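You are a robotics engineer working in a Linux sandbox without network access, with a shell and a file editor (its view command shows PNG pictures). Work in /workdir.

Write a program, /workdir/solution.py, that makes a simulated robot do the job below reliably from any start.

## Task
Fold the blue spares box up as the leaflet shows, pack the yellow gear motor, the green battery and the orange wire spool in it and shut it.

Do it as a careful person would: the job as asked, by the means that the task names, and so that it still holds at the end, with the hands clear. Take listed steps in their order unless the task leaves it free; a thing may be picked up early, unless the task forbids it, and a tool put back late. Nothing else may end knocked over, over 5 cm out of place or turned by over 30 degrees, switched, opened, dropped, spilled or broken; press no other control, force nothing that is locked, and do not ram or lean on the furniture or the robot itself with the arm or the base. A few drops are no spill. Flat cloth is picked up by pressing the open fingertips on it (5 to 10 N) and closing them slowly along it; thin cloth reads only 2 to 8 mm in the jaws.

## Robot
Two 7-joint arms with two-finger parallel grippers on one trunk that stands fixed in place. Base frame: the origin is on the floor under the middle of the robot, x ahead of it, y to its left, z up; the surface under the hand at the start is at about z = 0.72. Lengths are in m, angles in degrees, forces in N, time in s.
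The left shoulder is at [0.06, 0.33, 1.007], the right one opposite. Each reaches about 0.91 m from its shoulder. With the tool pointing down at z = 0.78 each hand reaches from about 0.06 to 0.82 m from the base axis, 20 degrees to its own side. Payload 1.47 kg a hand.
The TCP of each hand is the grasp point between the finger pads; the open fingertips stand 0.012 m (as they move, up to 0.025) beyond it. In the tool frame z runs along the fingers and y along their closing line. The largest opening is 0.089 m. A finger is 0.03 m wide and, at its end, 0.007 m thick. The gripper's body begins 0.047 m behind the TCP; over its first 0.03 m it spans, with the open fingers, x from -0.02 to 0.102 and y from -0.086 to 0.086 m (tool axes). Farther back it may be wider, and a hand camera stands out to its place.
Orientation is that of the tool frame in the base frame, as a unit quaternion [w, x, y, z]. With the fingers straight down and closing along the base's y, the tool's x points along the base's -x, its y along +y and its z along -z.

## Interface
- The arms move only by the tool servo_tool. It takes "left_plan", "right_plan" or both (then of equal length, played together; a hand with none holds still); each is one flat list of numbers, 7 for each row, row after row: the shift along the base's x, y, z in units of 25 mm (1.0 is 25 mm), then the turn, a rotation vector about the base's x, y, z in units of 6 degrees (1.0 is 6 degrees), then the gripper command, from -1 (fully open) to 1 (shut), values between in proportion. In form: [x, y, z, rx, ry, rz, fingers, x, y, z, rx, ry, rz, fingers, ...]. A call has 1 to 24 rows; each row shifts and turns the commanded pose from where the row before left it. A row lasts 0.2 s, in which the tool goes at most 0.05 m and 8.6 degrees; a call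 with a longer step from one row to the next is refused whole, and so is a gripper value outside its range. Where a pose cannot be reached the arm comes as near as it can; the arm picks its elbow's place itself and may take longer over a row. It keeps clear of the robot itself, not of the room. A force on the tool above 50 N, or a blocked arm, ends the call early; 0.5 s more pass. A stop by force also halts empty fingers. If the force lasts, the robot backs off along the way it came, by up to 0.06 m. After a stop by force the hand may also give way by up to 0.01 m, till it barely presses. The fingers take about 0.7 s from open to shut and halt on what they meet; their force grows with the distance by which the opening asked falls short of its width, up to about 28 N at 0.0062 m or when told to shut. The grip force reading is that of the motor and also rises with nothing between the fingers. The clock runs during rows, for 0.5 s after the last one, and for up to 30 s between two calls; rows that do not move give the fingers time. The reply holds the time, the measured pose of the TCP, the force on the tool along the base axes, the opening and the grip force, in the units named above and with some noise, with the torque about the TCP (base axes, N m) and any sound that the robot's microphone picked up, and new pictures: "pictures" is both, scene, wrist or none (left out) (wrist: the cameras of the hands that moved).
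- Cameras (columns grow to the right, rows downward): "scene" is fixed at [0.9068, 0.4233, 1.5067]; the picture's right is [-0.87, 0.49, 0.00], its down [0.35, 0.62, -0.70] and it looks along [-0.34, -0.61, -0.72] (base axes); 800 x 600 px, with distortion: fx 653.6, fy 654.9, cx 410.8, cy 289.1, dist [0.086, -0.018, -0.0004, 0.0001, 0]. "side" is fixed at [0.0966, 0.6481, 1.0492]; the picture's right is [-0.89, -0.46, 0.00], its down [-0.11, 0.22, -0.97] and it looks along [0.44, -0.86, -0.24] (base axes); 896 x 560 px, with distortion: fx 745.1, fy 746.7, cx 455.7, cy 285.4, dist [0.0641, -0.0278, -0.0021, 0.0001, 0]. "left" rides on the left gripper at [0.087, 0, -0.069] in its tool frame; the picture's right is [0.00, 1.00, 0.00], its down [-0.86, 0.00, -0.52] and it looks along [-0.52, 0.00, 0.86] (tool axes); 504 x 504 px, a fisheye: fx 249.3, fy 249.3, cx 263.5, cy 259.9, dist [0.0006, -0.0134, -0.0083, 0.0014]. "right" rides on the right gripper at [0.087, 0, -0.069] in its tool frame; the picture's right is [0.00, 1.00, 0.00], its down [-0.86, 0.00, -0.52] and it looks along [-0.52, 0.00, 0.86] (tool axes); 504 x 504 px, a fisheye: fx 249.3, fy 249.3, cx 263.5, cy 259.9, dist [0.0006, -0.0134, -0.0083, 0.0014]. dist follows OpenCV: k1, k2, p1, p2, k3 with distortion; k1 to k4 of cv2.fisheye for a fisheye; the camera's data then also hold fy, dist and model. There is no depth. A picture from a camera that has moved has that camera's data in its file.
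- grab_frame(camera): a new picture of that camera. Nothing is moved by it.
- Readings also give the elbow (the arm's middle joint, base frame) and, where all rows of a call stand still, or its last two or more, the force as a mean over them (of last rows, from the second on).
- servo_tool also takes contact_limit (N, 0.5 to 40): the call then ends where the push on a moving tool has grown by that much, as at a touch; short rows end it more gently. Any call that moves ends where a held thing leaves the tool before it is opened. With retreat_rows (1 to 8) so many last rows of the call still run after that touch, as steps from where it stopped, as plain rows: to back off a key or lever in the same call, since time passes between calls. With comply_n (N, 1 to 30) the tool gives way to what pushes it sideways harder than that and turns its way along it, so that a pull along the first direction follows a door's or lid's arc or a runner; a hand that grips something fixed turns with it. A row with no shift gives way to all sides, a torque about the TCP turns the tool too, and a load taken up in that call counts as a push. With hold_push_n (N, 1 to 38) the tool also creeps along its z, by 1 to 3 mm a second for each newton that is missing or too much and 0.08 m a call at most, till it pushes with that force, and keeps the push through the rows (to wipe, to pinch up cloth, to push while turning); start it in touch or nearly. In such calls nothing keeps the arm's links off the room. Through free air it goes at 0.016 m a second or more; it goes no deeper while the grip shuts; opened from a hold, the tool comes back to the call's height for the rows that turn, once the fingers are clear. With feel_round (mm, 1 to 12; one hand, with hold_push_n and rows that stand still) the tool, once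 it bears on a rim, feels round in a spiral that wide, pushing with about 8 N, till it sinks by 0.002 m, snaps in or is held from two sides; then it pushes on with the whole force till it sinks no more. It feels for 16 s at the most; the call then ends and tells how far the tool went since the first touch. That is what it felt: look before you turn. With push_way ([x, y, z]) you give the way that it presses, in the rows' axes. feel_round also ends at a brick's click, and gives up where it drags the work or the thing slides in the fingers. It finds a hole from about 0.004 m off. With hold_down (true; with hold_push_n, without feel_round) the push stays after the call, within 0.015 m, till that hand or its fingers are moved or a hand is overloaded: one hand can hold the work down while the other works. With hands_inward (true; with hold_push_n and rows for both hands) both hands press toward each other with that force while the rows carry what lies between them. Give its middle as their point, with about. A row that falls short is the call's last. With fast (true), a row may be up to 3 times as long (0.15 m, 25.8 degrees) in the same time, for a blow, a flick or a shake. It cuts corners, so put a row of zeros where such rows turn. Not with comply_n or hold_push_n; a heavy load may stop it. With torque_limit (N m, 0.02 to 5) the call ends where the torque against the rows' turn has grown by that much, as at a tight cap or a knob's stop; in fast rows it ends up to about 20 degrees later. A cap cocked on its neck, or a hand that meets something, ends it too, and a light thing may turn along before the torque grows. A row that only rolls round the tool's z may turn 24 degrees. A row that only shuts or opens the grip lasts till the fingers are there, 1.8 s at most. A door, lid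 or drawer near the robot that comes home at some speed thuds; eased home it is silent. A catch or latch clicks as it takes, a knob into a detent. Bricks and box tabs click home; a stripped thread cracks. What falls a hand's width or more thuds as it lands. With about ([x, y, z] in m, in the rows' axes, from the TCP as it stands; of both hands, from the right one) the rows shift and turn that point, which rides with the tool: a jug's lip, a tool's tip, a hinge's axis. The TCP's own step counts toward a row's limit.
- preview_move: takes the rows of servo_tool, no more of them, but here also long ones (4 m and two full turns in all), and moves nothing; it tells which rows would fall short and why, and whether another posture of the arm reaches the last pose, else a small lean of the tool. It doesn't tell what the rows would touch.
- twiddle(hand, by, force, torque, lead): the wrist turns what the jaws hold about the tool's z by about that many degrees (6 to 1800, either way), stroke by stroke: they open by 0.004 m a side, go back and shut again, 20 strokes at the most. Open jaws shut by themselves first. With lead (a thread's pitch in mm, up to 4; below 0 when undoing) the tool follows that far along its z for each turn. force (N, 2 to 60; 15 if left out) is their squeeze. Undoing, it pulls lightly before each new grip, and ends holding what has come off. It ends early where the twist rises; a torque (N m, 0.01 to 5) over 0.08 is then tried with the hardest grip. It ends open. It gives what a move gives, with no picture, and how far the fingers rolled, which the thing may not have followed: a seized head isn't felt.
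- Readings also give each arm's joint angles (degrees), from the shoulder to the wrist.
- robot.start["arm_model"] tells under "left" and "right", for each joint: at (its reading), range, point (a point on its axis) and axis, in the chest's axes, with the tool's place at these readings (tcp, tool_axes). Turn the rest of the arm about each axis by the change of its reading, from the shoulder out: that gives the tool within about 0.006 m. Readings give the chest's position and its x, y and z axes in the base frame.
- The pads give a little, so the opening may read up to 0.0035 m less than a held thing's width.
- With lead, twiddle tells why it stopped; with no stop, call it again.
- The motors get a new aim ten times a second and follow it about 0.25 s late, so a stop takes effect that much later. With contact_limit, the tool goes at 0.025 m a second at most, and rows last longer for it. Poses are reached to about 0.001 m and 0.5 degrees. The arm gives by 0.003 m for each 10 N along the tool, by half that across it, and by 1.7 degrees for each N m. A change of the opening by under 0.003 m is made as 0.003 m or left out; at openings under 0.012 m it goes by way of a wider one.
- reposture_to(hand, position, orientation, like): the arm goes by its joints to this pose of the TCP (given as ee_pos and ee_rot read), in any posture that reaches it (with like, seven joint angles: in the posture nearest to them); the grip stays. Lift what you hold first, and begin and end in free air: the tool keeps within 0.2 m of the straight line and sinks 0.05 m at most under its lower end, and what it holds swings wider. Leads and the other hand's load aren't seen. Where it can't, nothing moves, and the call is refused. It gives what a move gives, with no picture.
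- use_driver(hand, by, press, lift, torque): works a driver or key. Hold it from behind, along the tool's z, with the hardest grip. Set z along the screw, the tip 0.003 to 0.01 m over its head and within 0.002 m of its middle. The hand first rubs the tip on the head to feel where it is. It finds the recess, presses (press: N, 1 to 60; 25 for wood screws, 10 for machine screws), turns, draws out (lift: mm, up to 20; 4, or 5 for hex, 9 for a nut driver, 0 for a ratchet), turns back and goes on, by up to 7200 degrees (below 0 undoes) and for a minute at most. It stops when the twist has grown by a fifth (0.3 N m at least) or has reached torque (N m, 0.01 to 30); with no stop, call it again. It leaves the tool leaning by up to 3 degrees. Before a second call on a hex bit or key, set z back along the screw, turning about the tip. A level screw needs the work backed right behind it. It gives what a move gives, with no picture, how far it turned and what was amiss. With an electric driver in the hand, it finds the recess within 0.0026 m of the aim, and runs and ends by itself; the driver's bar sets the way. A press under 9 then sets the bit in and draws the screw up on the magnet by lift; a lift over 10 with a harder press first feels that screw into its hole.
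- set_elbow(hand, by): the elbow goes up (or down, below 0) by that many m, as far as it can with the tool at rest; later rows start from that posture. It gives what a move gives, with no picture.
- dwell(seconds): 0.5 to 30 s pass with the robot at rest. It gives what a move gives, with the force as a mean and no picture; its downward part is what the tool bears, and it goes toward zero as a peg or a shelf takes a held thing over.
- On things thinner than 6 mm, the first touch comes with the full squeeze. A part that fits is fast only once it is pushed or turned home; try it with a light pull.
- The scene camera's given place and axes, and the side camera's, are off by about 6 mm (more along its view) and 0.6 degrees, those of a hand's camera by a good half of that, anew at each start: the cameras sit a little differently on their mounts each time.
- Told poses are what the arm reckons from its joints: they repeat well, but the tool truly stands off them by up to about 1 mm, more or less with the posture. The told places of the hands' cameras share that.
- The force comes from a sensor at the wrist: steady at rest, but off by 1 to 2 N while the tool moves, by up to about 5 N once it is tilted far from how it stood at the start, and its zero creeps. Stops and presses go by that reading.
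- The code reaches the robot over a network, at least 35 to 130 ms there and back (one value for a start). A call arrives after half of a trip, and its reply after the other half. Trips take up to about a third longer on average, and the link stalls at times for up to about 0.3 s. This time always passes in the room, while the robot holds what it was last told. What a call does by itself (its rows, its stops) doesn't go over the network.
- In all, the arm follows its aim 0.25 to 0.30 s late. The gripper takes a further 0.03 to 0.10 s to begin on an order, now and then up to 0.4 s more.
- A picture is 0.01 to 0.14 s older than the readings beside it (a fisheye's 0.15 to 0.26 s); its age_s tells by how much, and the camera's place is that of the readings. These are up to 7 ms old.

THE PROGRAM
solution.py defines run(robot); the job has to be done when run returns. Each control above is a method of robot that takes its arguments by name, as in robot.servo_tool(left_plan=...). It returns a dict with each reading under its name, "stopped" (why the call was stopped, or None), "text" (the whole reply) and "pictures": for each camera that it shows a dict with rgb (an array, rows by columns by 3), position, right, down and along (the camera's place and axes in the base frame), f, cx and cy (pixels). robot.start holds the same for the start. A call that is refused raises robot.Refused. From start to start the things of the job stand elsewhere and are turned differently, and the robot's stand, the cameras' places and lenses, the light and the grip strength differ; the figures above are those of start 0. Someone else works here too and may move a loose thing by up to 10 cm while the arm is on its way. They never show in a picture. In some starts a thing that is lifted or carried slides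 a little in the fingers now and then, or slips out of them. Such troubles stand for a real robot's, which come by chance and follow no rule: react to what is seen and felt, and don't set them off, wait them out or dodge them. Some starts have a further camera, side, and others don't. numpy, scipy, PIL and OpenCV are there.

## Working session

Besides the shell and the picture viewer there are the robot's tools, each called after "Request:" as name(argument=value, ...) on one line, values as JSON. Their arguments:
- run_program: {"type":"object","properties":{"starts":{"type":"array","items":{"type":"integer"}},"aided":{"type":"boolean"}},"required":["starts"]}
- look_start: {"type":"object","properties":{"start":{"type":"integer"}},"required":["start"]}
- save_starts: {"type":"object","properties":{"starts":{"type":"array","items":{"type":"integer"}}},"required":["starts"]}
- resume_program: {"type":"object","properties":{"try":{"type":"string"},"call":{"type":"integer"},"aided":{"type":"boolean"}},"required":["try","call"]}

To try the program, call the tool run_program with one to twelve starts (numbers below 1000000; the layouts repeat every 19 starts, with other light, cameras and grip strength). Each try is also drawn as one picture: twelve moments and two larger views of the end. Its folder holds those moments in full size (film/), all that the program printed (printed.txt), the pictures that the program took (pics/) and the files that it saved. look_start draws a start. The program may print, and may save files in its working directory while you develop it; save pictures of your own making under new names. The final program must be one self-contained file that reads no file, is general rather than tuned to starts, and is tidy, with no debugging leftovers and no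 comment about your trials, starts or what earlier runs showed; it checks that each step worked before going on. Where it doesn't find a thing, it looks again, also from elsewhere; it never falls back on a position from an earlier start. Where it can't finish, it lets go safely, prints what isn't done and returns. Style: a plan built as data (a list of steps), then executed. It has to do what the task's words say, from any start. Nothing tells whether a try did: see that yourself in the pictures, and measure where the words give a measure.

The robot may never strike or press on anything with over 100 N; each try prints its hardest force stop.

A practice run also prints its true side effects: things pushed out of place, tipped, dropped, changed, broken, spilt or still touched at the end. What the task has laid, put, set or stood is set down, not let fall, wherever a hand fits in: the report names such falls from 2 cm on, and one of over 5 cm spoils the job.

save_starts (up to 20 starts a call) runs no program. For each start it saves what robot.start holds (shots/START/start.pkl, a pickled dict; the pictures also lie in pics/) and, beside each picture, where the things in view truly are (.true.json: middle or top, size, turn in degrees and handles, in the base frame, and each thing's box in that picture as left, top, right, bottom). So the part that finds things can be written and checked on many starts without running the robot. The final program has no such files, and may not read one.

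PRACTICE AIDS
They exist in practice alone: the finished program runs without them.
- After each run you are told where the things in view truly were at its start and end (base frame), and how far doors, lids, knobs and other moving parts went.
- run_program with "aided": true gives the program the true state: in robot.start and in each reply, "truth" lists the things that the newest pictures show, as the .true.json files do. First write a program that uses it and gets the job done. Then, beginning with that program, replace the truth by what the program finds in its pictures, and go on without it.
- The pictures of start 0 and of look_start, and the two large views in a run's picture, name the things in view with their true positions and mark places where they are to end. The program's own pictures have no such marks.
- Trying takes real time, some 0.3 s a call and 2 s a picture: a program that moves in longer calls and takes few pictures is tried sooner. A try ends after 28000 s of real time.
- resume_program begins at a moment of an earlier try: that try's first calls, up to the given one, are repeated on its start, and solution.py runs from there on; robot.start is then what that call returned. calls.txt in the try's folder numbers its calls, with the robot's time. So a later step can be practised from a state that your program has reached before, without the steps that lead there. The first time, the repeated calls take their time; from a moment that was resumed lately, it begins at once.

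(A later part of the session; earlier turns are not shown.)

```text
truly, parts that move: blue spares box right side turns from 90 (shut) to 0 (open) degrees: 0 at the start, 0 to 157.8 on the way, 90.6 at the end; blue spares box back wall turns from 90 (shut) to 0 (open) degrees: -0 at the start, -0.3 to 91 on the way, 87.4 at the end; blue spares box front wall turns from 90 (shut) to 0 (open) degrees: -0 at the start, -0 to 90.9 on the way, 89.3 at the end; blue spares box right back ear turns from 90 (shut) to 0 (open) degrees: 0 at the start, -69.6 to 164.3 on the way, 93.8 at the end; blue spares box right front ear turns from 90 (shut) to 0 (open) degrees: -0 at the start, -69.7 to 152.7 on the way, 89.5 at the end; blue spares box wall top turns from 90 (shut) to 0 (open) degrees: -0 at the start, -0.8 to 98.5 on the way, 83.3 at the end; blue spares box inner wall turns from 90 (shut) to 0 (open) degrees: 0 at the start, -0.5 to 105.4 on the way, 95.6 at the end; blue spares box left side turns from 90 (shut) to 0 (open) degrees: 0 at the start, 0 to 157.7 on the way, 90.5 at the end

start 122: the program ran to its end; ended at 1342 s after 794 calls; force stops 0; side effects: none; picture: runs/069_start122/film.png
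truly, at the start (base frame, m): blue spares box middle [0.363, 0.038, 0.721], turned -92.0 degrees; yellow gear motor middle [0.534, -0.153, 0.735], turned -176.0 degrees; blue spares box inside top [0.364, 0.038, 0.723], turned -92.0 degrees; green battery middle [0.448, -0.156, 0.733], turned 94.0 degrees; orange wire spool middle [0.361, -0.162, 0.738], turned 94.0 degrees; blue spares box left back ear middle [0.448, 0.137, 0.721], turned to 0.0 degrees (shut 90.0, open 0.0); blue spares box left lid wing middle [0.528, 0.124, 0.721], turned to 0.0 degrees (shut 90.0, open 0.0); blue spares box left side middle [0.367, 0.14, 0.721], turned to 0.0 degrees (shut 90.0, open 0.0); blue spares box back wall middle [0.445, 0.035, 0.721], turned to -0.0 degrees (shut 90.0, open 0.0); picking tray middle [0.446, -0.157, 0.724], turned 94.0 degrees; blue spares box lid middle [0.522, 0.032, 0.721], turned to -0.0 degrees (shut 90.0, open 0.0); blue spares box left front ear middle [0.283, 0.143, 0.721], turned to -0.0 degrees (shut 90.0, open 0.0); blue spares box lid flap middle [0.594, 0.029, 0.721], turned to 0.0 degrees (shut 90.0, open 0.0); blue spares box front wall middle [0.281, 0.041, 0.721], turned to -0.0 degrees (shut 90.0, open 0.0); blue spares box right back ear middle [0.441, -0.067, 0.721], turned to 0.0 degrees (shut 90.0, open 0.0); blue spares box right lid wing middle [0.521, -0.06, 0.721], turned to 0.0 degrees (shut 90.0, open 0.0)
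truly, at the end (base frame, m): blue spares box middle [0.484, 0.033, 0.721], turned -14.0 degrees; yellow gear motor middle [0.438, 0.045, 0.734], turned 166.0 degrees; blue spares box inside top [0.484, 0.034, 0.723], turned -14.0 degrees; green battery middle [0.533, 0.02, 0.732], turned 76.0 degrees; orange wire spool middle [0.485, 0.033, 0.737], turned 84.0 degrees; picking tray middle [0.446, -0.157, 0.724], turned 94.0 degrees; blue spares box wall top middle [0.469, -0.024, 0.763], turned to 81.6 degrees (shut 90.0, open 0.0); blue spares box front wall middle [0.469, -0.027, 0.742], turned to 89.3 degrees (shut 90.0, open 0.0); blue spares box inner wall middle [0.47, -0.02, 0.743], turned to 97.3 degrees (shut 90.0, open 0.0); blue spares box right front ear middle [0.523, -0.038, 0.742], turned to 89.5 degrees (shut 90.0, open 0.0); blue spares box left front ear middle [0.415, -0.01, 0.742], turned to 89.5 degrees (shut 90.0, open 0.0); blue spares box lid flap middle [0.471, -0.016, 0.74], turned to 83.5 degrees (shut 90.0, open 0.0); blue spares box lid middle [0.486, 0.039, 0.759], turned to 96.0 degrees (shut 90.0, open 0.0); blue spares box right side middle [0.563, 0.012, 0.742], turned to 90.0 degrees (shut 90.0, open 0.0); blue spares box right lid wing middle [0.559, 0.019, 0.744], turned to 93.5 degrees (shut 90.0, open 0.0); blue spares box left side middle [0.405, 0.053, 0.742], turned to 90.0 degrees (shut 90.0, open 0.0)
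truly, parts that move: blue spares box left back ear turns from 90 (shut) to 0 (open) degrees: 0 at the start, -55 to 161.2 on the way, 90.6 at the end; blue spares box left lid wing turns from 90 (shut) to 0 (open) degrees: 0 at the start, 0 to 157 on the way, 93.1 at the end; blue spares box left side turns from 90 (shut) to 0 (open) degrees: 0 at the start, 0 to 153.3 on the way, 90 at the end; blue spares box back wall turns from 90 (shut) to 0 (open) degrees: -0 at the start, -0.1 to 90.8 on the way, 87.3 at the end; blue spares box lid turns from 90 (shut) to 0 (open) degrees: -0 at the start, -3.5 to 96 on the way, 96 at the end; blue spares box left front ear turns from 90 (shut) to 0 (open) degrees: -0 at the start, -55 to 152.6 on the way, 89.5 at the end; blue spares box lid flap turns from 90 (shut) to 0 (open) degrees: 0 at the start, 0 to 100.5 on the way, 83.5 at the end; blue spares box front wall turns from 90 (shut) to 0 (open) degrees: -0 at the start, -0 to 90.8 on the way, 89.3 at the end

start 123: the program ran to its end; ended at 1329 s after 758 calls; force stops 0; side effects: none; picture: runs/069_start123/film.png
truly, at the start (base frame, m): blue spares box middle [0.434, 0.119, 0.721], turned 156.0 degrees; yellow gear motor middle [0.473, -0.215, 0.735], turned -52.0 degrees; blue spares box inside top [0.433, 0.118, 0.723], turned 156.0 degrees; green battery middle [0.525, -0.283, 0.733], turned -142.0 degrees; orange wire spool middle [0.578, -0.352, 0.738], turned -142.0 degrees; picking tray middle [0.526, -0.285, 0.724], turned -142.0 degrees; blue spares box left back ear middle [0.493, 0.003, 0.721], turned to 0.0 degrees (shut 90.0, open 0.0); blue spares box back wall middle [0.4, 0.044, 0.721], turned to -0.0 degrees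 (shut 90.0, open 0.0); blue spares box left side middle [0.527, 0.077, 0.721], turned to 0.0 degrees (shut 90.0, open 0.0); blue spares box left lid wing middle [0.45, -0.066, 0.721], turned to 0.0 degrees (shut 90.0, open 0.0); blue spares box lid middle [0.368, -0.026, 0.721], turned to -0.0 degrees (shut 90.0, open 0.0); blue spares box left front ear middle [0.561, 0.153, 0.721], turned to -0.0 degrees (shut 90.0, open 0.0); blue spares box front wall middle [0.468, 0.194, 0.721], turned to -0.0 degrees (shut 90.0, open 0.0); blue spares box right back ear middle [0.307, 0.087, 0.721], turned to 0.0 degrees (shut 90.0, open 0.0); blue spares box right side middle [0.341, 0.162, 0.721], turned to 0.0 degrees (shut 90.0, open 0.0); blue spares box lid flap middle [0.338, -0.092, 0.721], turned to 0.0 degrees (shut 90.0, open 0.0)
truly, at the end (base frame, m): blue spares box middle [0.522, 0.005, 0.721], turned 21.0 degrees; yellow gear motor middle [0.476, -0.01, 0.734], turned 22.0 degrees; blue spares box inside top [0.521, 0.007, 0.723], turned 21.0 degrees; green battery middle [0.568, 0.026, 0.732], turned -69.0 degrees; orange wire spool middle [0.521, 0.007, 0.737], turned -147.0 degrees; picking tray middle [0.526, -0.285, 0.724], turned -142.0 degrees; blue spares box left front ear middle [0.491, -0.069, 0.742], turned to 89.5 degrees (shut 90.0, open 0.0); blue spares box wall top middle [0.543, -0.049, 0.763], turned to 81.7 degrees (shut 90.0, open 0.0); blue spares box left side middle [0.446, -0.024, 0.742], turned to 90.2 degrees (shut 90.0, open 0.0); blue spares box front wall middle [0.544, -0.052, 0.742], turned to 89.3 degrees (shut 90.0, open 0.0); blue spares box inner wall middle [0.541, -0.046, 0.743], turned to 97.2 degrees (shut 90.0,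 open 0.0); blue spares box left lid wing middle [0.449, -0.017, 0.744], turned to 93.4 degrees (shut 90.0, open 0.0); blue spares box lid flap middle [0.54, -0.042, 0.74], turned to 83.4 degrees (shut 90.0, open 0.0); blue spares box lid middle [0.519, 0.012, 0.759], turned to 96.0 degrees (shut 90.0, open 0.0); blue spares box right front ear middle [0.595, -0.029, 0.742], turned to 89.5 degrees (shut 90.0, open 0.0); blue spares box left back ear middle [0.447, 0.039, 0.742], turned to 90.8 degrees (shut 90.0, open 0.0)
truly, parts that move: blue spares box left back ear turns from 90 (shut) to 0 (open) degrees: 0 at the start, -68.6 to 162.7 on the way, 90.8 at the end; blue spares box back wall turns from 90 (shut) to 0 (open) degrees: -0 at the start, -0 to 90.9 on the way, 87.3 at the end; blue spares box left side turns from 90 (shut) to 0 (open) degrees: 0 at the start, 0 to 157.6 on the way, 90.2 at the end; blue spares box left lid wing turns from 90 (shut) to 0 (open) degrees: 0 at the start, 0 to 157.9 on the way, 93.4 at the end; blue spares box lid turns from 90 (shut) to 0 (open) degrees: -0 at the start, -3.3 to 96 on the way, 96 at the end; blue spares box left front ear turns from 90 (shut) to 0 (open) degrees: -0 at the start, -68.6 to 152.3 on the way, 89.5 at the end; blue spares box front wall turns from 90 (shut) to 0 (open) degrees: -0 at the start, -0 to 90.9 on the way, 89.3 at the end; blue spares box right back ear turns from 90 (shut) to 0 (open) degrees: 0 at the start, -68.6 to 165.1 on the way, 90.8 at the end

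start 124: the program ran to its end; ended at 1397 s after 784 calls; force stops 0; side effects: none; picture: runs/069_start124/film.png
truly, at the start (base frame, m): blue spares box middle [0.562, 0.166, 0.721], turned 47.0 degrees; yellow gear motor middle [0.546, -0.257, 0.735], turned 84.0 degrees; blue spares box inside top [0.561, 0.167, 0.723], turned 47.0 degrees; green battery middle [0.556, -0.171, 0.733], turned -6.0 degrees; orange wire spool middle [0.565, -0.085, 0.738], turned -6.0 degrees; picking tray middle [0.556, -0.169, 0.724], turned -6.0 degrees; blue spares box left lid wing middle [0.381, 0.208, 0.721], turned to 0.0 degrees (shut 90.0, open 0.0); blue spares box left back ear middle [0.433, 0.147, 0.721], turned to 0.0 degrees (shut 90.0, open 0.0); blue spares box lid middle [0.445, 0.274, 0.721], turned to -0.0 degrees (shut 90.0, open 0.0); blue spares box back wall middle [0.502, 0.222, 0.721], turned to -0.0 degrees (shut 90.0, open 0.0); blue spares box left side middle [0.493, 0.091, 0.721], turned to 0.0 degrees (shut 90.0, open 0.0); blue spares box lid flap middle [0.392, 0.323, 0.721], turned to 0.0 degrees (shut 90.0, open 0.0); blue spares box right lid wing middle [0.506, 0.344, 0.721], turned to 0.0 degrees (shut 90.0, open 0.0); blue spares box right back ear middle [0.571, 0.296, 0.721], turned to 0.0 degrees (shut 90.0, open 0.0); blue spares box left front ear middle [0.555, 0.034, 0.721], turned to -0.0 degrees (shut 90.0, open 0.0); blue spares box right side middle [0.632, 0.241, 0.721], turned to 0.0 degrees (shut 90.0, open 0.0)
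truly, at the end (base frame, m): blue spares box middle [0.448, 0.131, 0.721], turned 3.0 degrees; yellow gear motor middle [0.401, 0.13, 0.734], turned 4.0 degrees; blue spares box inside top [0.448, 0.132, 0.723], turned 3.0 degrees; green battery middle [0.498, 0.135, 0.732], turned -86.0 degrees; orange wire spool middle [0.45, 0.133, 0.737], turned -1.0 degrees; picking tray middle [0.556, -0.169, 0.724], turned -6.0 degrees; blue spares box wall top middle [0.451, 0.072, 0.763], turned to 83.2 degrees (shut 90.0, open 0.0); blue spares box left front ear middle [0.395, 0.069, 0.742], turned to 89.5 degrees (shut 90.0, open 0.0); blue spares box front wall middle [0.451, 0.069, 0.742], turned to 89.3 degrees (shut 90.0, open 0.0); blue spares box inner wall middle [0.451, 0.076, 0.743], turned to 95.7 degrees (shut 90.0, open 0.0); blue spares box lid flap middle [0.451, 0.08, 0.74], turned to 84.1 degrees (shut 90.0, open 0.0); blue spares box right front ear middle [0.507, 0.075, 0.742], turned to 89.5 degrees (shut 90.0, open 0.0); blue spares box lid middle [0.448, 0.137, 0.759], turned to 95.5 degrees (shut 90.0, open 0.0); blue spares box left side middle [0.367, 0.126, 0.742], turned to 89.9 degrees (shut 90.0, open 0.0); blue spares box left lid wing middle [0.372, 0.132, 0.744], turned to 93.8 degrees (shut 90.0, open 0.0); blue spares box right side middle [0.529, 0.135, 0.742], turned to 90.0 degrees (shut 90.0, open 0.0)
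truly, parts that move: blue spares box left lid wing turns from 90 (shut) to 0 (open) degrees: 0 at the start, 0 to 158 on the way, 93.8 at the end; blue spares box left back ear turns from 90 (shut) to 0 (open) degrees: 0 at the start, -54.3 to 162.6 on the way, 92.9 at the end; blue spares box lid turns from 90 (shut) to 0 (open) degrees: -0 at the start, -3.3 to 95.5 on the way, 95.5 at the end; blue spares box back wall turns from 90 (shut) to 0 (open) degrees: -0 at the start, -0.2 to 90.9 on the way, 87.8 at the end; blue spares box left side turns from 90 (shut) to 0 (open) degrees: 0 at the start, 0 to 153.1 on the way, 89.9 at the end; blue spares box lid flap turns from 90 (shut) to 0 (open) degrees: 0 at the start, 0 to 101.3 on the way, 84.1 at the end; blue spares box right lid wing turns from 90 (shut) to 0 (open) degrees: 0 at the start, 0 to 160.1 on the way, 94.8 at the end; blue spares box right back ear turns from 90 (shut) to 0 (open) degrees: 0 at the start, -70.4 to 163.8 on the way, 94.4 at the end

start 125: the program ran to its end; ended at 1243 s after 716 calls; force stops 0; side effects: none; picture: runs/069_start125/film.png
truly, at the start (base frame, m): blue spares box middle [0.48, -0.029, 0.721], turned -16.0 degrees; yellow gear motor middle [0.617, -0.308, 0.735], turned 180.0 degrees; blue spares box inside top [0.481, -0.027, 0.723], turned -16.0 degrees; green battery middle [0.531, -0.306, 0.733], turned 90.0 degrees; orange wire spool middle [0.444, -0.305, 0.738], turned 90.0 degrees; blue spares box left back ear middle [0.404, 0.077, 0.721], turned to 0.0 degrees (shut 90.0, open 0.0); blue spares box left side middle [0.382, -0.001, 0.721], turned to 0.0 degrees (shut 90.0, open 0.0); blue spares box left lid wing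 middle [0.435, 0.152, 0.721], turned to 0.0 degrees (shut 90.0, open 0.0); blue spares box back wall middle [0.503, 0.051, 0.721], turned to -0.0 degrees (shut 90.0, open 0.0); blue spares box left front ear middle [0.359, -0.082, 0.721], turned to -0.0 degrees (shut 90.0, open 0.0); picking tray middle [0.529, -0.306, 0.724], turned 90.0 degrees; blue spares box lid middle [0.523, 0.125, 0.721], turned to -0.0 degrees (shut 90.0, open 0.0); blue spares box front wall middle [0.458, -0.108, 0.721], turned to -0.0 degrees (shut 90.0, open 0.0); blue spares box wall top middle [0.452, -0.131, 0.721], turned to -0.0 degrees (shut 90.0, open 0.0); blue spares box lid flap middle [0.543, 0.195, 0.721], turned to 0.0 degrees (shut 90.0, open 0.0); blue spares box inner wall middle [0.445, -0.153, 0.721], turned to 0.0 degrees (shut 90.0, open 0.0)
truly, at the end (base frame, m): blue spares box middle [0.491, 0.011, 0.721], turned 13.0 degrees; yellow gear motor middle [0.443, 0.004, 0.734], turned -168.0 degrees; blue spares box inside top [0.49, 0.013, 0.723], turned 13.0 degrees; green battery middle [0.54, 0.024, 0.732], turned 102.0 degrees; orange wire spool middle [0.492, 0.014, 0.737], turned 101.0 degrees; picking tray middle [0.529, -0.306, 0.724], turned 90.0 degrees; blue spares box left front ear middle [0.449, -0.058, 0.742], turned to 89.5 degrees (shut 90.0, open 0.0); blue spares box wall top middle [0.504, -0.046, 0.763], turned to 82.4 degrees (shut 90.0, open 0.0); blue spares box front wall middle [0.504, -0.049, 0.742], turned to 89.3 degrees (shut 90.0, open 0.0); blue spares box inner wall middle [0.503, -0.042, 0.743], turned to 96.5 degrees (shut 90.0, open 0.0); blue spares box lid flap middle [0.502, -0.037, 0.74], turned to 83.4 degrees (shut 90.0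, open 0.0); blue spares box left side middle [0.411, -0.006, 0.742], turned to 90.3 degrees (shut 90.0, open 0.0); blue spares box left lid wing middle [0.415, 0.0, 0.744], turned to 92.9 degrees (shut 90.0, open 0.0); blue spares box right front ear middle [0.558, -0.033, 0.742], turned to 89.5 degrees (shut 90.0, open 0.0); blue spares box lid middle [0.489, 0.018, 0.759], turned to 96.0 degrees (shut 90.0, open 0.0); blue spares box back wall middle [0.477, 0.073, 0.742], turned to 87.3 degrees (shut 90.0, open 0.0)
truly, parts that move: blue spares box left back ear turns from 90 (shut) to 0 (open) degrees: 0 at the start, -50.5 to 163 on the way, 95.5 at the end; blue spares box left side turns from 90 (shut) to 0 (open) degrees: 0 at the start, 0 to 152.1 on the way, 90.3 at the end; blue spares box left lid wing turns from 90 (shut) to 0 (open) degrees: 0 at the start, 0 to 157 on the way, 92.9 at the end; blue spares box back wall turns from 90 (shut) to 0 (open) degrees: -0 at the start, -0 to 90.9 on the way, 87.3 at the end; blue spares box left front ear turns from 90 (shut) to 0 (open) degrees: -0 at the start, -50.6 to 152.7 on the way, 89.5 at the end; blue spares box lid turns from 90 (shut) to 0 (open) degrees: -0 at the start, -2.6 to 96 on the way, 96 at the end; blue spares box front wall turns from 90 (shut) to 0 (open) degrees: -0 at the start, -0 to 90.8 on the way, 89.3 at the end; blue spares box wall top turns from 90 (shut) to 0 (open) degrees: -0 at the start, -1 to 98.6 on the way, 82.4 at the end

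start 126: the program ran to its end; ended at 1382 s after 790 calls; force stops 0; side effects: none; picture: runs/069_start126/film.png
truly, at the start (base frame, m): blue spares box middle [0.339, 0.118, 0.721], turned -24.0 degrees; yellow gear motor middle [0.431, -0.141, 0.735], turned -178.0 degrees; blue spares box inside top [0.339, 0.119, 0.723], turned -24.0 degrees; green battery middle [0.345, -0.141, 0.733], turned 92.0 degrees; orange wire spool middle [0.258, -0.144, 0.738], turned 92.0 degrees; blue spares box right back ear middle [0.465, 0.15, 0.721], turned to 0.0 degrees (shut 90.0, open 0.0); blue spares box right side middle [0.432, 0.075, 0.721], turned to 0.0 degrees (shut 90.0, open 0.0); blue spares box back wall middle [0.373, 0.193, 0.721], turned to -0.0 degrees (shut 90.0, open 0.0); blue spares box right lid wing middle [0.489, 0.227, 0.721], turned to 0.0 degrees (shut 90.0, open 0.0); blue spares box lid middle [0.404, 0.263, 0.721], turned to -0.0 degrees (shut 90.0, open 0.0); blue spares box right front ear middle [0.397, -0.001, 0.721], turned to -0.0 degrees (shut 90.0, open 0.0); blue spares box front wall middle [0.304, 0.043, 0.721], turned to -0.0 degrees (shut 90.0, open 0.0); picking tray middle [0.343, -0.141, 0.724], turned 92.0 degrees; blue spares box wall top middle [0.295, 0.021, 0.721], turned to -0.0 degrees (shut 90.0, open 0.0); blue spares box left back ear middle [0.28, 0.234, 0.721], turned to 0.0 degrees (shut 90.0, open 0.0); blue spares box lid flap middle [0.434, 0.329, 0.721], turned to 0.0 degrees (shut 90.0, open 0.0)
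truly, at the end (base frame, m): blue spares box middle [0.417, 0.295, 0.721], turned -160.0 degrees; yellow gear motor middle [0.464, 0.31, 0.734], turned -159.0 degrees; blue spares box inside top [0.418, 0.293, 0.723], turned -160.0 degrees; green battery middle [0.373, 0.277, 0.732], turned 110.0 degrees; orange wire spool middle [0.417, 0.295, 0.737], turned 82.0 degrees; picking tray middle [0.343, -0.141, 0.724], turned 92.0 degrees; blue spares box wall top middle [0.397, 0.35, 0.763], turned to 82.1 degrees (shut 90.0, open 0.0); blue spares box left front ear middle [0.449, 0.369, 0.742], turned to 89.5 degrees (shut 90.0, open 0.0); blue spares box front wall middle [0.396, 0.353, 0.742], turned to 89.3 degrees (shut 90.0, open 0.0); blue spares box inner wall middle [0.398, 0.346, 0.743], turned to 96.8 degrees (shut 90.0, open 0.0); blue spares box lid flap middle [0.4, 0.342, 0.74], turned to 83.5 degrees (shut 90.0, open 0.0); blue spares box right front ear middle [0.345, 0.33, 0.742], turned to 89.5 degrees (shut 90.0, open 0.0); blue spares box left side middle [0.493, 0.323, 0.742], turned to 90.4 degrees (shut 90.0, open 0.0); blue spares box left lid wing middle [0.49, 0.317, 0.744], turned to 93.7 degrees (shut 90.0, open 0.0); blue spares box lid middle [0.42, 0.289, 0.759], turned to 96.0 degrees (shut 90.0, open 0.0); box leaflet middle [0.735, 0.043, 0.853], turned -110.0 degrees
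truly, parts that move: blue spares box right back ear turns from 90 (shut) to 0 (open) degrees: 0 at the start, -70.6 to 164.6 on the way, 91.2 at the end; blue spares box right side turns from 90 (shut) to 0 (open) degrees: 0 at the start, 0 to 158.1 on the way, 90.6 at the end; blue spares box back wall turns from 90 (shut) to 0 (open) degrees: -0 at the start, -0.2 to 90.9 on the way, 87.3 at the end; blue spares box right lid wing turns from 90 (shut) to 0 (open) degrees: 0 at the start, 0 to 156.5 on the way, 92.6 at the end; blue spares box lid turns from 90 (shut) to 0 (open) degrees: -0 at the start, -3.1 to 96 on the way, 96 at the end; blue spares box right front ear turns from 90 (shut) to 0 (open) degrees: -0 at the start, -70.6 to 152.4 on the way, 89.5 at the end; blue spares box front wall turns from 90 (shut) to 0 (open) degrees: -0 at the start, -0 to 90.9 on the way, 89.3 at the end; blue spares box wall top turns from 90 (shut) to 0 (open) degrees: -0 at the start, -0.6 to 98.6 on the way, 82.1 at the end

start 127: the program ran to its end; ended at 1293 s after 742 calls; force stops 0; side effects: none; picture: runs/069_start127/film.png
truly, at the start (base frame, m): blue spares box middle [0.499, 0.235, 0.721], turned -60.0 degrees; yellow gear motor middle [0.489, -0.038, 0.735], turned -111.0 degrees; blue spares box inside top [0.501, 0.236, 0.723], turned -60.0 degrees; green battery middle [0.457, -0.118, 0.733], turned 159.0 degrees; orange wire spool middle [0.426, -0.199, 0.738], turned 159.0 degrees; picking tray middle [0.456, -0.12, 0.724], turned 159.0 degrees; blue spares box front wall middle [0.428, 0.194, 0.721], turned to -0.0 degrees (shut 90.0, open 0.0); blue spares box wall top middle [0.408, 0.182, 0.721], turned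 to -0.0 degrees (shut 90.0, open 0.0); blue spares box inner wall middle [0.387, 0.17, 0.721], turned to 0.0 degrees (shut 90.0, open 0.0); blue spares box left front ear middle [0.375, 0.281, 0.721], turned to -0.0 degrees (shut 90.0, open 0.0); blue spares box right front ear middle [0.478, 0.105, 0.721], turned to -0.0 degrees (shut 90.0, open 0.0); blue spares box left side middle [0.448, 0.323, 0.721], turned to 0.0 degrees (shut 90.0, open 0.0); blue spares box right side middle [0.551, 0.147, 0.721], turned to 0.0 degrees (shut 90.0, open 0.0); blue spares box back wall middle [0.57, 0.277, 0.721], turned to -0.0 degrees (shut 90.0, open 0.0); blue spares box left back ear middle [0.518, 0.364, 0.721], turned to 0.0 degrees (shut 90.0, open 0.0); blue spares box right back ear middle [0.621, 0.189, 0.721], turned to 0.0 degrees (shut 90.0, open 0.0)
truly, at the end (base frame, m): blue spares box middle [0.591, 0.125, 0.721], turned 31.0 degrees; yellow gear motor middle [0.55, 0.101, 0.734], turned -148.0 degrees; blue spares box inside top [0.59, 0.127, 0.723], turned 31.0 degrees; green battery middle [0.634, 0.152, 0.732], turned 122.0 degrees; orange wire spool middle [0.593, 0.126, 0.737], turned 168.0 degrees; picking tray middle [0.456, -0.12, 0.724], turned 159.0 degrees; blue spares box left front ear middle [0.574, 0.046, 0.742], turned to 89.5 degrees (shut 90.0, open 0.0); blue spares box left side middle [0.522, 0.083, 0.742], turned to 90.0 degrees (shut 90.0, open 0.0); blue spares box left lid wing middle [0.523, 0.09, 0.744], turned to 92.3 degrees (shut 90.0, open 0.0); blue spares box wall top middle [0.622, 0.075, 0.763], turned to 83.0 degrees (shut 90.0, open 0.0); blue spares box front wall middle [0.623, 0.072, 0.742], turned to 89.3 degrees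 (shut 90.0, open 0.0); blue spares box inner wall middle [0.62, 0.079, 0.743], turned to 95.9 degrees (shut 90.0, open 0.0); blue spares box lid flap middle [0.617, 0.082, 0.74], turned to 83.4 degrees (shut 90.0, open 0.0); blue spares box left back ear middle [0.511, 0.145, 0.742], turned to 90.5 degrees (shut 90.0, open 0.0); blue spares box lid middle [0.588, 0.131, 0.759], turned to 96.1 degrees (shut 90.0, open 0.0); blue spares box back wall middle [0.559, 0.179, 0.742], turned to 87.3 degrees (shut 90.0, open 0.0)
truly, parts that move: blue spares box front wall turns from 90 (shut) to 0 (open) degrees: -0 at the start, -0 to 90.8 on the way, 89.3 at the end; blue spares box wall top turns from 90 (shut) to 0 (open) degrees: -0 at the start, -0.5 to 98.5 on the way, 83 at the end; blue spares box inner wall turns from 90 (shut) to 0 (open) degrees: 0 at the start, -0.2 to 107 on the way, 95.9 at the end; blue spares box left front ear turns from 90 (shut) to 0 (open) degrees: -0 at the start, -48.7 to 150.5 on the way, 89.5 at the end; blue spares box right front ear turns from 90 (shut) to 0 (open) degrees: -0 at the start, -43.7 to 151 on the way, 89.5 at the end; blue spares box left side turns from 90 (shut) to 0 (open) degrees: 0 at the start, 0 to 151.6 on the way, 90 at the end; blue spares box right side turns from 90 (shut) to 0 (open) degrees: 0 at the start, 0 to 150.3 on the way, 90 at the end; blue spares box back wall turns from 90 (shut) to 0 (open) degrees: -0 at the start, -0.2 to 90.9 on the way, 87.3 at the end

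start 128: the program ran to its end; ended at 1413 s after 794 calls; force stops 0; side effects: none; picture: runs/069_start128/film.png
truly, at the start (base frame, m): blue spares box middle [0.511, 0.142, 0.721], turned -44.0 degrees; yellow gear motor middle [0.545, -0.076, 0.735], turned -58.0 degrees; blue spares box inside top [0.512, 0.143, 0.723], turned -44.0 degrees; green battery middle [0.589, -0.15, 0.733], turned -148.0 degrees; orange wire spool middle [0.634, -0.224, 0.738], turned -148.0 degrees; blue spares box back wall middle [0.568, 0.201, 0.721], turned to -0.0 degrees (shut 90.0, open 0.0); blue spares box lid middle [0.622, 0.256, 0.721], turned to -0.0 degrees (shut 90.0, open 0.0); blue spares box left back ear middle [0.495, 0.271, 0.721], turned to 0.0 degrees (shut 90.0, open 0.0); blue spares box right back ear middle [0.641, 0.129, 0.721], turned to 0.0 degrees (shut 90.0, open 0.0); blue spares box left side middle [0.438, 0.213, 0.721], turned to 0.0 degrees (shut 90.0, open 0.0); blue spares box right side middle [0.584, 0.071, 0.721], turned to 0.0 degrees (shut 90.0, open 0.0); blue spares box left lid wing middle [0.558, 0.322, 0.721], turned to 0.0 degrees (shut 90.0, open 0.0); blue spares box right lid wing middle [0.69, 0.194, 0.721], turned to 0.0 degrees (shut 90.0, open 0.0); blue spares box front wall middle [0.454, 0.083, 0.721], turned to -0.0 degrees (shut 90.0, open 0.0); blue spares box lid flap middle [0.672, 0.308, 0.721], turned to 0.0 degrees (shut 90.0, open 0.0); blue spares box wall top middle [0.437, 0.066, 0.721], turned to -0.0 degrees (shut 90.0, open 0.0)
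truly, at the end (base frame, m): blue spares box middle [0.404, 0.256, 0.721], turned 179.0 degrees; yellow gear motor middle [0.453, 0.253, 0.734], turned -1.0 degrees; blue spares box inside top [0.404, 0.255, 0.723], turned 179.0 degrees; green battery middle [0.356, 0.253, 0.732], turned -91.0 degrees; orange wire spool middle [0.407, 0.253, 0.737], turned -148.0 degrees; blue spares box wall top middle [0.405, 0.315, 0.763], turned to 82.3 degrees (shut 90.0, open 0.0); blue spares box front wall middle [0.405, 0.318, 0.742], turned to 89.3 degrees (shut 90.0, open 0.0); blue spares box right front ear middle [0.349, 0.316, 0.742], turned to 89.5 degrees (shut 90.0, open 0.0); blue spares box inner wall middle [0.405, 0.311, 0.743], turned to 96.7 degrees (shut 90.0, open 0.0); picking tray middle [0.59, -0.152, 0.724], turned -148.0 degrees; blue spares box lid flap middle [0.405, 0.307, 0.74], turned to 83.6 degrees (shut 90.0, open 0.0); blue spares box left front ear middle [0.461, 0.314, 0.742], turned to 89.5 degrees (shut 90.0, open 0.0); blue spares box lid middle [0.404, 0.25, 0.759], turned to 95.9 degrees (shut 90.0, open 0.0); blue spares box right side middle [0.323, 0.257, 0.742], turned to 89.8 degrees (shut 90.0, open 0.0); blue spares box right lid wing middle [0.328, 0.252, 0.744], turned to 93.4 degrees (shut 90.0, open 0.0); blue spares box left side middle [0.486, 0.256, 0.742], turned to 89.8 degrees (shut 90.0, open 0.0)
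truly, parts that move: blue spares box back wall turns from 90 (shut) to 0 (open) degrees: -0 at the start, -0.1 to 90.9 on the way, 87.4 at the end; blue spares box lid turns from 90 (shut) to 0 (open) degrees: -0 at the start, -3.4 to 95.9 on the way, 95.9 at the end; blue spares box left back ear turns from 90 (shut) to 0 (open) degrees: 0 at the start, -50.4 to 164.1 on the way, 90.8 at the end; blue spares box right back ear turns from 90 (shut) to 0 (open) degrees: 0 at the start, -45.7 to 164.2 on the way, 90.6 at the end; blue spares box left side turns from 90 (shut) to 0 (open) degrees: 0 at the start, 0 to 152 on the way, 89.8 at the end; blue spares box right side turns from 90 (shut) to 0 (open) degrees: 0 at the start, 0 to 151 on the way, 89.8 at the end; blue spares box left lid wing turns from 90 (shut) to 0 (open) degrees: 0 at the start, 0 to 159.4 on the way, 94.4 at the end; blue spares box right lid wing turns from 90 (shut) to 0 (open) degrees: 0 at the start, 0 to 157.4 on the way, 93.4 at the end
pack the orange wire spool: the fingers did not shut on the orange wire spool

start 129: the program ran to its end; ended at 1361 s after 761 calls; force stops 0; side effects: none; picture: runs/069_start129/film.png
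truly, at the start (base frame, m): blue spares box middle [0.517, 0.193, 0.721], turned 99.0 degrees; yellow gear motor middle [0.497, -0.051, 0.735], turned -41.0 degrees; blue spares box inside top [0.515, 0.193, 0.723], turned 99.0 degrees; green battery middle [0.561, -0.109, 0.733], turned -131.0 degrees; orange wire spool middle [0.626, -0.167, 0.738], turned -131.0 degrees; picking tray middle [0.562, -0.111, 0.724], turned -131.0 degrees; blue spares box right back ear middle [0.421, 0.282, 0.721], turned to 0.0 degrees (shut 90.0, open 0.0); blue spares box right lid wing middle [0.343, 0.26, 0.721], turned to 0.0 degrees (shut 90.0, open 0.0); blue spares box back wall middle [0.436, 0.181, 0.721], turned to -0.0 degrees (shut 90.0, open 0.0); blue spares box lid middle [0.36, 0.169, 0.721], turned to -0.0 degrees (shut 90.0, open 0.0); blue spares box right side middle [0.502, 0.294, 0.721], turned to 0.0 degrees (shut 90.0, open 0.0); blue spares box lid flap middle [0.288, 0.159, 0.721], turned to -0.0 degrees (shut 90.0, open 0.0); blue spares box left lid wing middle [0.371, 0.078, 0.721], turned to 0.0 degrees (shut 90.0, open 0.0); blue spares box left back ear middle [0.452, 0.08, 0.721], turned to 0.0 degrees (shut 90.0, open 0.0); blue spares box left side middle [0.532, 0.092, 0.721], turned to -0.0 degrees (shut 90.0, open 0.0); blue spares box right front ear middle [0.585, 0.306, 0.721], turned to -0.0 degrees (shut 90.0, open 0.0)
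truly, at the end (base frame, m): blue spares box middle [0.488, 0.157, 0.721], turned -3.0 degrees; yellow gear motor middle [0.439, 0.162, 0.734], turned -4.0 degrees; blue spares box inside top [0.488, 0.159, 0.723], turned -3.0 degrees; green battery middle [0.537, 0.156, 0.732], turned -93.0 degrees; orange wire spool middle [0.489, 0.16, 0.737], turned -127.0 degrees; picking tray middle [0.562, -0.111, 0.724], turned -131.0 degrees; blue spares box wall top middle [0.484, 0.099, 0.763], turned to 83.5 degrees (shut 90.0, open 0.0); blue spares box left front ear middle [0.428, 0.102, 0.742], turned to 89.5 degrees (shut 90.0, open 0.0); blue spares box front wall middle [0.484, 0.095, 0.742], turned to 89.3 degrees (shut 90.0, open 0.0); blue spares box inner wall middle [0.484, 0.102, 0.743], turned to 95.5 degrees (shut 90.0, open 0.0); blue spares box lid flap middle [0.485, 0.107, 0.74], turned to 83.5 degrees (shut 90.0, open 0.0); blue spares box right front ear middle [0.54, 0.095, 0.742], turned to 89.5 degrees (shut 90.0, open 0.0); blue spares box lid middle [0.488, 0.164, 0.759], turned to 96.0 degrees (shut 90.0, open 0.0); blue spares box left side middle [0.406, 0.162, 0.742], turned to 90.3 degrees (shut 90.0, open 0.0); blue spares box left lid wing middle [0.412, 0.167, 0.744], turned to 92.9 degrees (shut 90.0, open 0.0); blue spares box right side middle [0.569, 0.152, 0.742], turned to 90.2 degrees (shut 90.0, open 0.0)
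truly, parts that move: blue spares box right back ear turns from 90 (shut) to 0 (open) degrees: 0 at the start, -56.7 to 161.2 on the way, 91.2 at the end; blue spares box right lid wing turns from 90 (shut) to 0 (open) degrees: 0 at the start, 0 to 160.2 on the way, 94.9 at the end; blue spares box back wall turns from 90 (shut) to 0 (open) degrees: -0 at the start, -0 to 90.9 on the way, 87.3 at the end; blue spares box lid turns from 90 (shut) to 0 (open) degrees: -0 at the start, -3.1 to 96 on the way, 96 at the end; blue spares box right side turns from 90 (shut) to 0 (open) degrees: 0 at the start, 0 to 153.9 on the way, 90.2 at the end; blue spares box lid flap turns from 90 (shut) to 0 (open) degrees: -0 at the start, -0 to 98.5 on the way, 83.5 at the end; blue spares box left lid wing turns from 90 (shut) to 0 (open) degrees: 0 at the start, 0 to 156.9 on the way, 92.9 at the end; blue spares box left back ear turns from 90 (shut) to 0 (open) degrees: 0 at the start, -54.7 to 163.6 on the way, 90.8 at the end

start 130: the program ran to its end; ended at 1344 s after 748 calls; force stops 0; side effects: none; picture: runs/069_start130/film.png
truly, at the start (base frame, m): blue spares box middle [0.495, 0.175, 0.721], turned 36.0 degrees; yellow gear motor middle [0.381, -0.097, 0.735], turned -18.0 degrees; blue spares box inside top [0.494, 0.176, 0.723], turned 36.0 degrees; green battery middle [0.462, -0.125, 0.733], turned -108.0 degrees; orange wire spool middle [0.545, -0.152, 0.738], turned -108.0 degrees; blue spares box right side middle [0.578, 0.235, 0.721], turned to 0.0 degrees (shut 90.0, open 0.0); blue spares box right back ear middle [0.53, 0.3, 0.721], turned to 0.0 degrees (shut 90.0, open 0.0); blue spares box right front ear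 middle [0.627, 0.167, 0.721], turned to -0.0 degrees (shut 90.0, open 0.0); blue spares box back wall middle [0.447, 0.241, 0.721], turned to -0.0 degrees (shut 90.0, open 0.0); blue spares box right lid wing middle [0.475, 0.36, 0.721], turned to 0.0 degrees (shut 90.0, open 0.0); box leaflet middle [0.807, 0.2, 0.853], turned -73.0 degrees; blue spares box front wall middle [0.544, 0.108, 0.721], turned to -0.0 degrees (shut 90.0, open 0.0); blue spares box lid middle [0.402, 0.303, 0.721], turned to -0.0 degrees (shut 90.0, open 0.0); blue spares box wall top middle [0.558, 0.089, 0.721], turned to -0.0 degrees (shut 90.0, open 0.0); blue spares box inner wall middle [0.571, 0.07, 0.721], turned to 0.0 degrees (shut 90.0, open 0.0); picking tray middle [0.464, -0.126, 0.724], turned -108.0 degrees
truly, at the end (base frame, m): blue spares box middle [0.581, 0.185, 0.721], turned -161.0 degrees; yellow gear motor middle [0.628, 0.199, 0.734], turned 19.0 degrees; blue spares box inside top [0.581, 0.183, 0.723], turned -161.0 degrees; green battery middle [0.536, 0.167, 0.732], turned -71.0 degrees; orange wire spool middle [0.583, 0.184, 0.737], turned -89.0 degrees; picking tray middle [0.464, -0.126, 0.724], turned -108.0 degrees; blue spares box wall top middle [0.561, 0.24, 0.763], turned to 82.1 degrees (shut 90.0, open 0.0); blue spares box right front ear middle [0.509, 0.222, 0.742], turned to 89.5 degrees (shut 90.0, open 0.0); blue spares box front wall middle [0.56, 0.243, 0.742], turned to 89.3 degrees (shut 90.0, open 0.0); blue spares box inner wall middle [0.562, 0.237, 0.743], turned to 96.8 degrees (shut 90.0, open 0.0); blue spares box lid flap middle [0.564, 0.233, 0.74], turned to 84.0 degrees (shut 90.0, open 0.0); blue spares box left front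 ear middle [0.614, 0.259, 0.742], turned to 89.5 degrees (shut 90.0, open 0.0); blue spares box lid middle [0.583, 0.179, 0.759], turned to 95.6 degrees (shut 90.0, open 0.0); blue spares box right side middle [0.504, 0.158, 0.742], turned to 90.2 degrees (shut 90.0, open 0.0); blue spares box right lid wing middle [0.51, 0.155, 0.744], turned to 91.6 degrees (shut 90.0, open 0.0); blue spares box right back ear middle [0.545, 0.112, 0.742], turned to 93.8 degrees (shut 90.0, open 0.0)
truly, parts that move: blue spares box right side turns from 90 (shut) to 0 (open) degrees: 0 at the start, 0 to 157.5 on the way, 90.2 at the end; blue spares box right back ear turns from 90 (shut) to 0 (open) degrees: 0 at the start, -68.6 to 161.5 on the way, 93.8 at the end; blue spares box right front ear turns from 90 (shut) to 0 (open) degrees: -0 at the start, -68.6 to 150.6 on the way, 89.5 at the end; blue spares box back wall turns from 90 (shut) to 0 (open) degrees: -0 at the start, -0 to 90.9 on the way, 87.7 at the end; blue spares box right lid wing turns from 90 (shut) to 0 (open) degrees: 0 at the start, 0 to 154.8 on the way, 91.6 at the end; blue spares box front wall turns from 90 (shut) to 0 (open) degrees: -0 at the start, -0 to 90.9 on the way, 89.3 at the end; blue spares box lid turns from 90 (shut) to 0 (open) degrees: -0 at the start, -3.3 to 95.6 on the way, 95.6 at the end; blue spares box wall top turns from 90 (shut) to 0 (open) degrees: -0 at the start, -0.8 to 98.4 on the way, 82.1 at the end
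```

```bash
cd /workdir; for s in $(seq 119 130); do echo "== $s: $(cat runs/069_start$s/printed.txt | tr '\n' '|')"; done; cat src/h_packing.py
```

```text
== 119: 
== 120: 
== 121: 
== 122: 
== 123: 
== 124: 
== 125: 
== 126: 
== 127: 
== 128: pack the orange wire spool: the fingers did not shut on the orange wire spool|
== 129: 
== 130: 


# ---------------------------------------------------------------- packing and shutting

GRIP_HEIGHT = 4.5
SLOTS = {name: tool((x, 1.5, GRIP_HEIGHT - 1)) for name, x in zip(PARTS, (-49, 49, 0))}


def locate(job, hand, name):
    """Look down at where a part was last seen, then wherever its colour shows, then all over the table."""
    part, room = PARTS[name], job.room
    lookouts = [room.parts[name], job.place[:3, 3]] + [np.array([x, y, room.table]) for y in (-230, 0, 230)
                                                       for x in (room.edge + 120, room.edge + 330)]
    for count, lookout in enumerate(spot for spot in lookouts if spot is not None):
        view = job.look_down(hand, lookout, (0, 90, -90)[count % 3])
        found = find_part(view, part, lookout)
        spot = found[:3, 3] if found is not None else spot_part([view, job.view('scene')], part, room.table, room.top)
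        if spot is not None and (found is None or norm(spot - lookout) > 60):
            found = find_part(job.look_down(hand, spot, 90), part, spot)
        if found is not None:
            room.parts[name] = found[:3, 3]
            return found
    raise Setback(f'the {name} is nowhere to be seen')


def carrying_way(job, hand, grasps, slot):
    """One of the grasps, and the lowest way from there to above the slot that keeps clear of the lid and the table's edge."""
    lid = carry(job.place, overhang(job.shape))
    detours = [[]] + [[point] for point in carry(job.place, np.array([(x, y, 0) for x in (-260, 0, 260) for y in (-150, 0)]))]
    other_arm = posture(OTHER[hand.side], ASIDE[OTHER[hand.side]][None])[2]
    options = []
    for grasp, height, detour in itertools.product(grasps, (WALL + 14, hover_height(job.shape)), detours):
        corners = np.array([grasp[:3, 3], *detour, slot[:3, 3]])
        lengths = np.r_[0, np.cumsum(norm(np.diff(corners, axis=0)) + 1)]
        spin = wrap(bearing(*slot[:2, 0]) - bearing(*grasp[:2, 0]))
        way = [shift(*(np.interp(share * lengths[-1], lengths, axis) for axis in (corners - corners[0]).T[:2]), height)
               @ turn(Z, share * spin, corners[0]) @ grasp for share in np.linspace(0, 1, 14)]
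        ease, balls = comfort(job.room, hand.side, np.array([shift(z=up) @ grasp for up in (40, 90)] + way))
        gap = (norm(balls[:, :len(HAND_BALLS), None] - lid).min(-1, initial=999) - np.maximum(HAND_BALLS[:, 3], 45)).min()
        brink = np.mean([max(0, job.room.edge + 120 - pose[0, 3]) for pose in way])
        merit = min(ease, gap / 15, least_gap(balls, other_arm) / 25, 0.7)
        options.append((merit - brink / 150 - height / 500 - lengths[-1] / 4000 - abs(spin) / 2000, grasp, way))
    return max(options, key=lambda option: option[0])[1:]


def lower(hand, pose, slack):
    """Set down what the hand holds. It may be borne up to `slack` above the pose."""
    for limit in (4, 7):
        if hand.move(shift(z=-10) @ pose, step=3, contact_limit=limit) and hand.point()[2] < pose[2, 3] + slack:
            return
    raise Setback('the part does not come to rest where it should')


def pack(job, crew):
    hand, name = crew.worker, crew.step.part
    part, seat = PARTS[name], SLOTS[name] @ roll_for(SAME, crew.flipped)
    job.retire(crew.helper)
    found = locate(job, hand, name)
    if headroom(job.shape, job.place, found[:3, 3]) < 0:
        raise Setback(f'the lid hangs over the {name}')
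    grasp, way = carrying_way(job, hand, [found @ tool((0, 0, GRIP_HEIGHT), grip) for grip in part.grips], job.place @ seat)
    hand.fly(shift(z=hover_height(job.shape)) @ grasp)
    hand.move(shift(z=80) @ grasp, rest=2, gap=part.length + 15)
    again = find_part(job.view(hand.side), part, found[:3, 3], 45, 0.7)
    if again is None or norm(again[:3, 3] - found[:3, 3]) > 9:
        raise Setback(f'the {name} is not where it was')
    hand.move(shift(z=35) @ grasp, rest=1)
    if hand.move(grasp, step=4, contact_limit=4) and hand.point()[2] > grasp[2, 3] + 6:
        raise Setback(f'the fingers do not go round the {name}')
    hand.relief = part.length + 8, []
    hand.move(rest=5, gap=0)
    if not -7 < hand.opening() - part.length < 3:
        raise Setback(f'the fingers did not shut on the {name}')
    try:
        hand.move(way[0], step=12)
        hand.move(*way[1:], step=25, rest=2)
        job.sight(hand)
        hand.move(shift(z=WALL + 10) @ job.place @ seat, step=25, rest=1)
        lower(hand, job.place @ seat, 8)
    except Setback:
        job.rig.wait(1)
        if hand.opening() > part.length / 2:
            hand.nudge(z=way[0][2, 3] - hand.point()[2], step=12)
            nearest = np.argmin([norm(pose[:3, 3] - hand.point()) for pose in way])
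            hand.move(*way[nearest::-1], step=25, rest=1)
            lower(hand, grasp, 30)
        else:
            job.room.parts[name] = hand.point() * (1, 1, 0) + job.room.table * Z
        raise
    job.room.parts[name] = (job.place @ seat)[:3, 3] * (1, 1, 0) + job.room.table * Z


def lies_inside(job, name):
    """Whether a part lies in the box near its slot, clear of where the lid's flaps come down."""
    part, hand = PARTS[name], job.hands[nearest_side(job.place[:3, 3])]
    for camera in (0, 90):
        found = find_part(job.look_down(hand, job.place[:3, 3], camera), part, job.place[:3, 3])
        if found is not None:
            ends = carry(inv(job.place) @ found, part.length / 2 * np.array([-Y, Y]))
            middle = ends.mean(0)
            straight = len(part.grips) > 2 or abs(ends[0, 0] - middle[0]) < 8
            return straight and abs(middle[0] - SLOTS[name][0, 3]) < 7 and abs(middle[1] - 3) < 12
    return False


def over_lid(angle):
    """The fingers on the lid, with the back wall upright and the lid folded to an angle."""
    lean = 35 - 0.27 * angle
    spot = turn(Y, -angle, (0, 0, 42.5)) @ (1.5 + max(0, -30 * cos(angle + lean)), 22, 42.5 + 63, 1)
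    return tool(spot[:3], 0, lean, 0, -15)


SWING = [shift(y=22) @ under_lid(*spot, 35) for spot in zip([10, *np.linspace(15, 90, 10)], [175, *np.linspace(127, 105, 10)])] \
    + [over_lid(angle) for angle in range(4, 69, 8)]


def shut(job, crew):
    """Swing the lid over against a backstop, stroke the tuck in behind the front wall, and press the lid home."""
    hand, guide = crew.worker, crew.helper
    backstop(job, crew)
    job.approach(hand, crew.frame, crew.flipped, SWING[0])
    job.descend(hand, SWING[0])
    hand.move(*SWING[1:11], step=12)
    hand.relief = 0, [hand.frame @ pose @ hand.roll for pose in [*SWING[-1:4:-1], SWING[0]]]
    for poses in (SWING[11:16], SWING[16:]):
        if hand.move(*poses, step=4, contact_limit=9):
            raise Setback('the wings do not go in')
    guide.move(before_tuck(-66, 52, 30), before_tuck(-80, 58))
    guide.move(*[before_tuck(*spot) for spot in ((-70, 58), (-64, 51), (-57, 47), (-49, 46.5))], step=3, rest=2)
    hand.move(over_lid(74), over_lid(80), step=3, rest=2)
    for _ in range(8):
        if hand.point(-15)[2] < over_lid(79)[2, 3] + 15 * sin(14) or hand.force()[2] > 9:
            break
        hand.nudge(-0.4, 0, -2, rest=2)
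    guide.nudge(-12, 0, 2, rest=1)
    for _ in range(10):
        if hand.force()[2] > 16:
            break
        hand.nudge(-0.4, 0, -3, rest=2)
    if hand.point(15)[2] > WALL + 3:
        raise Setback('the tuck does not go in')
    job.rig.wait(6)
    hand.relief = 0, [shift(z=up) @ hand.aim for up in range(2, 22, 2)]
    for side in (hand, guide):
        job.withdraw(side)
    job.rig.wait(10)
```

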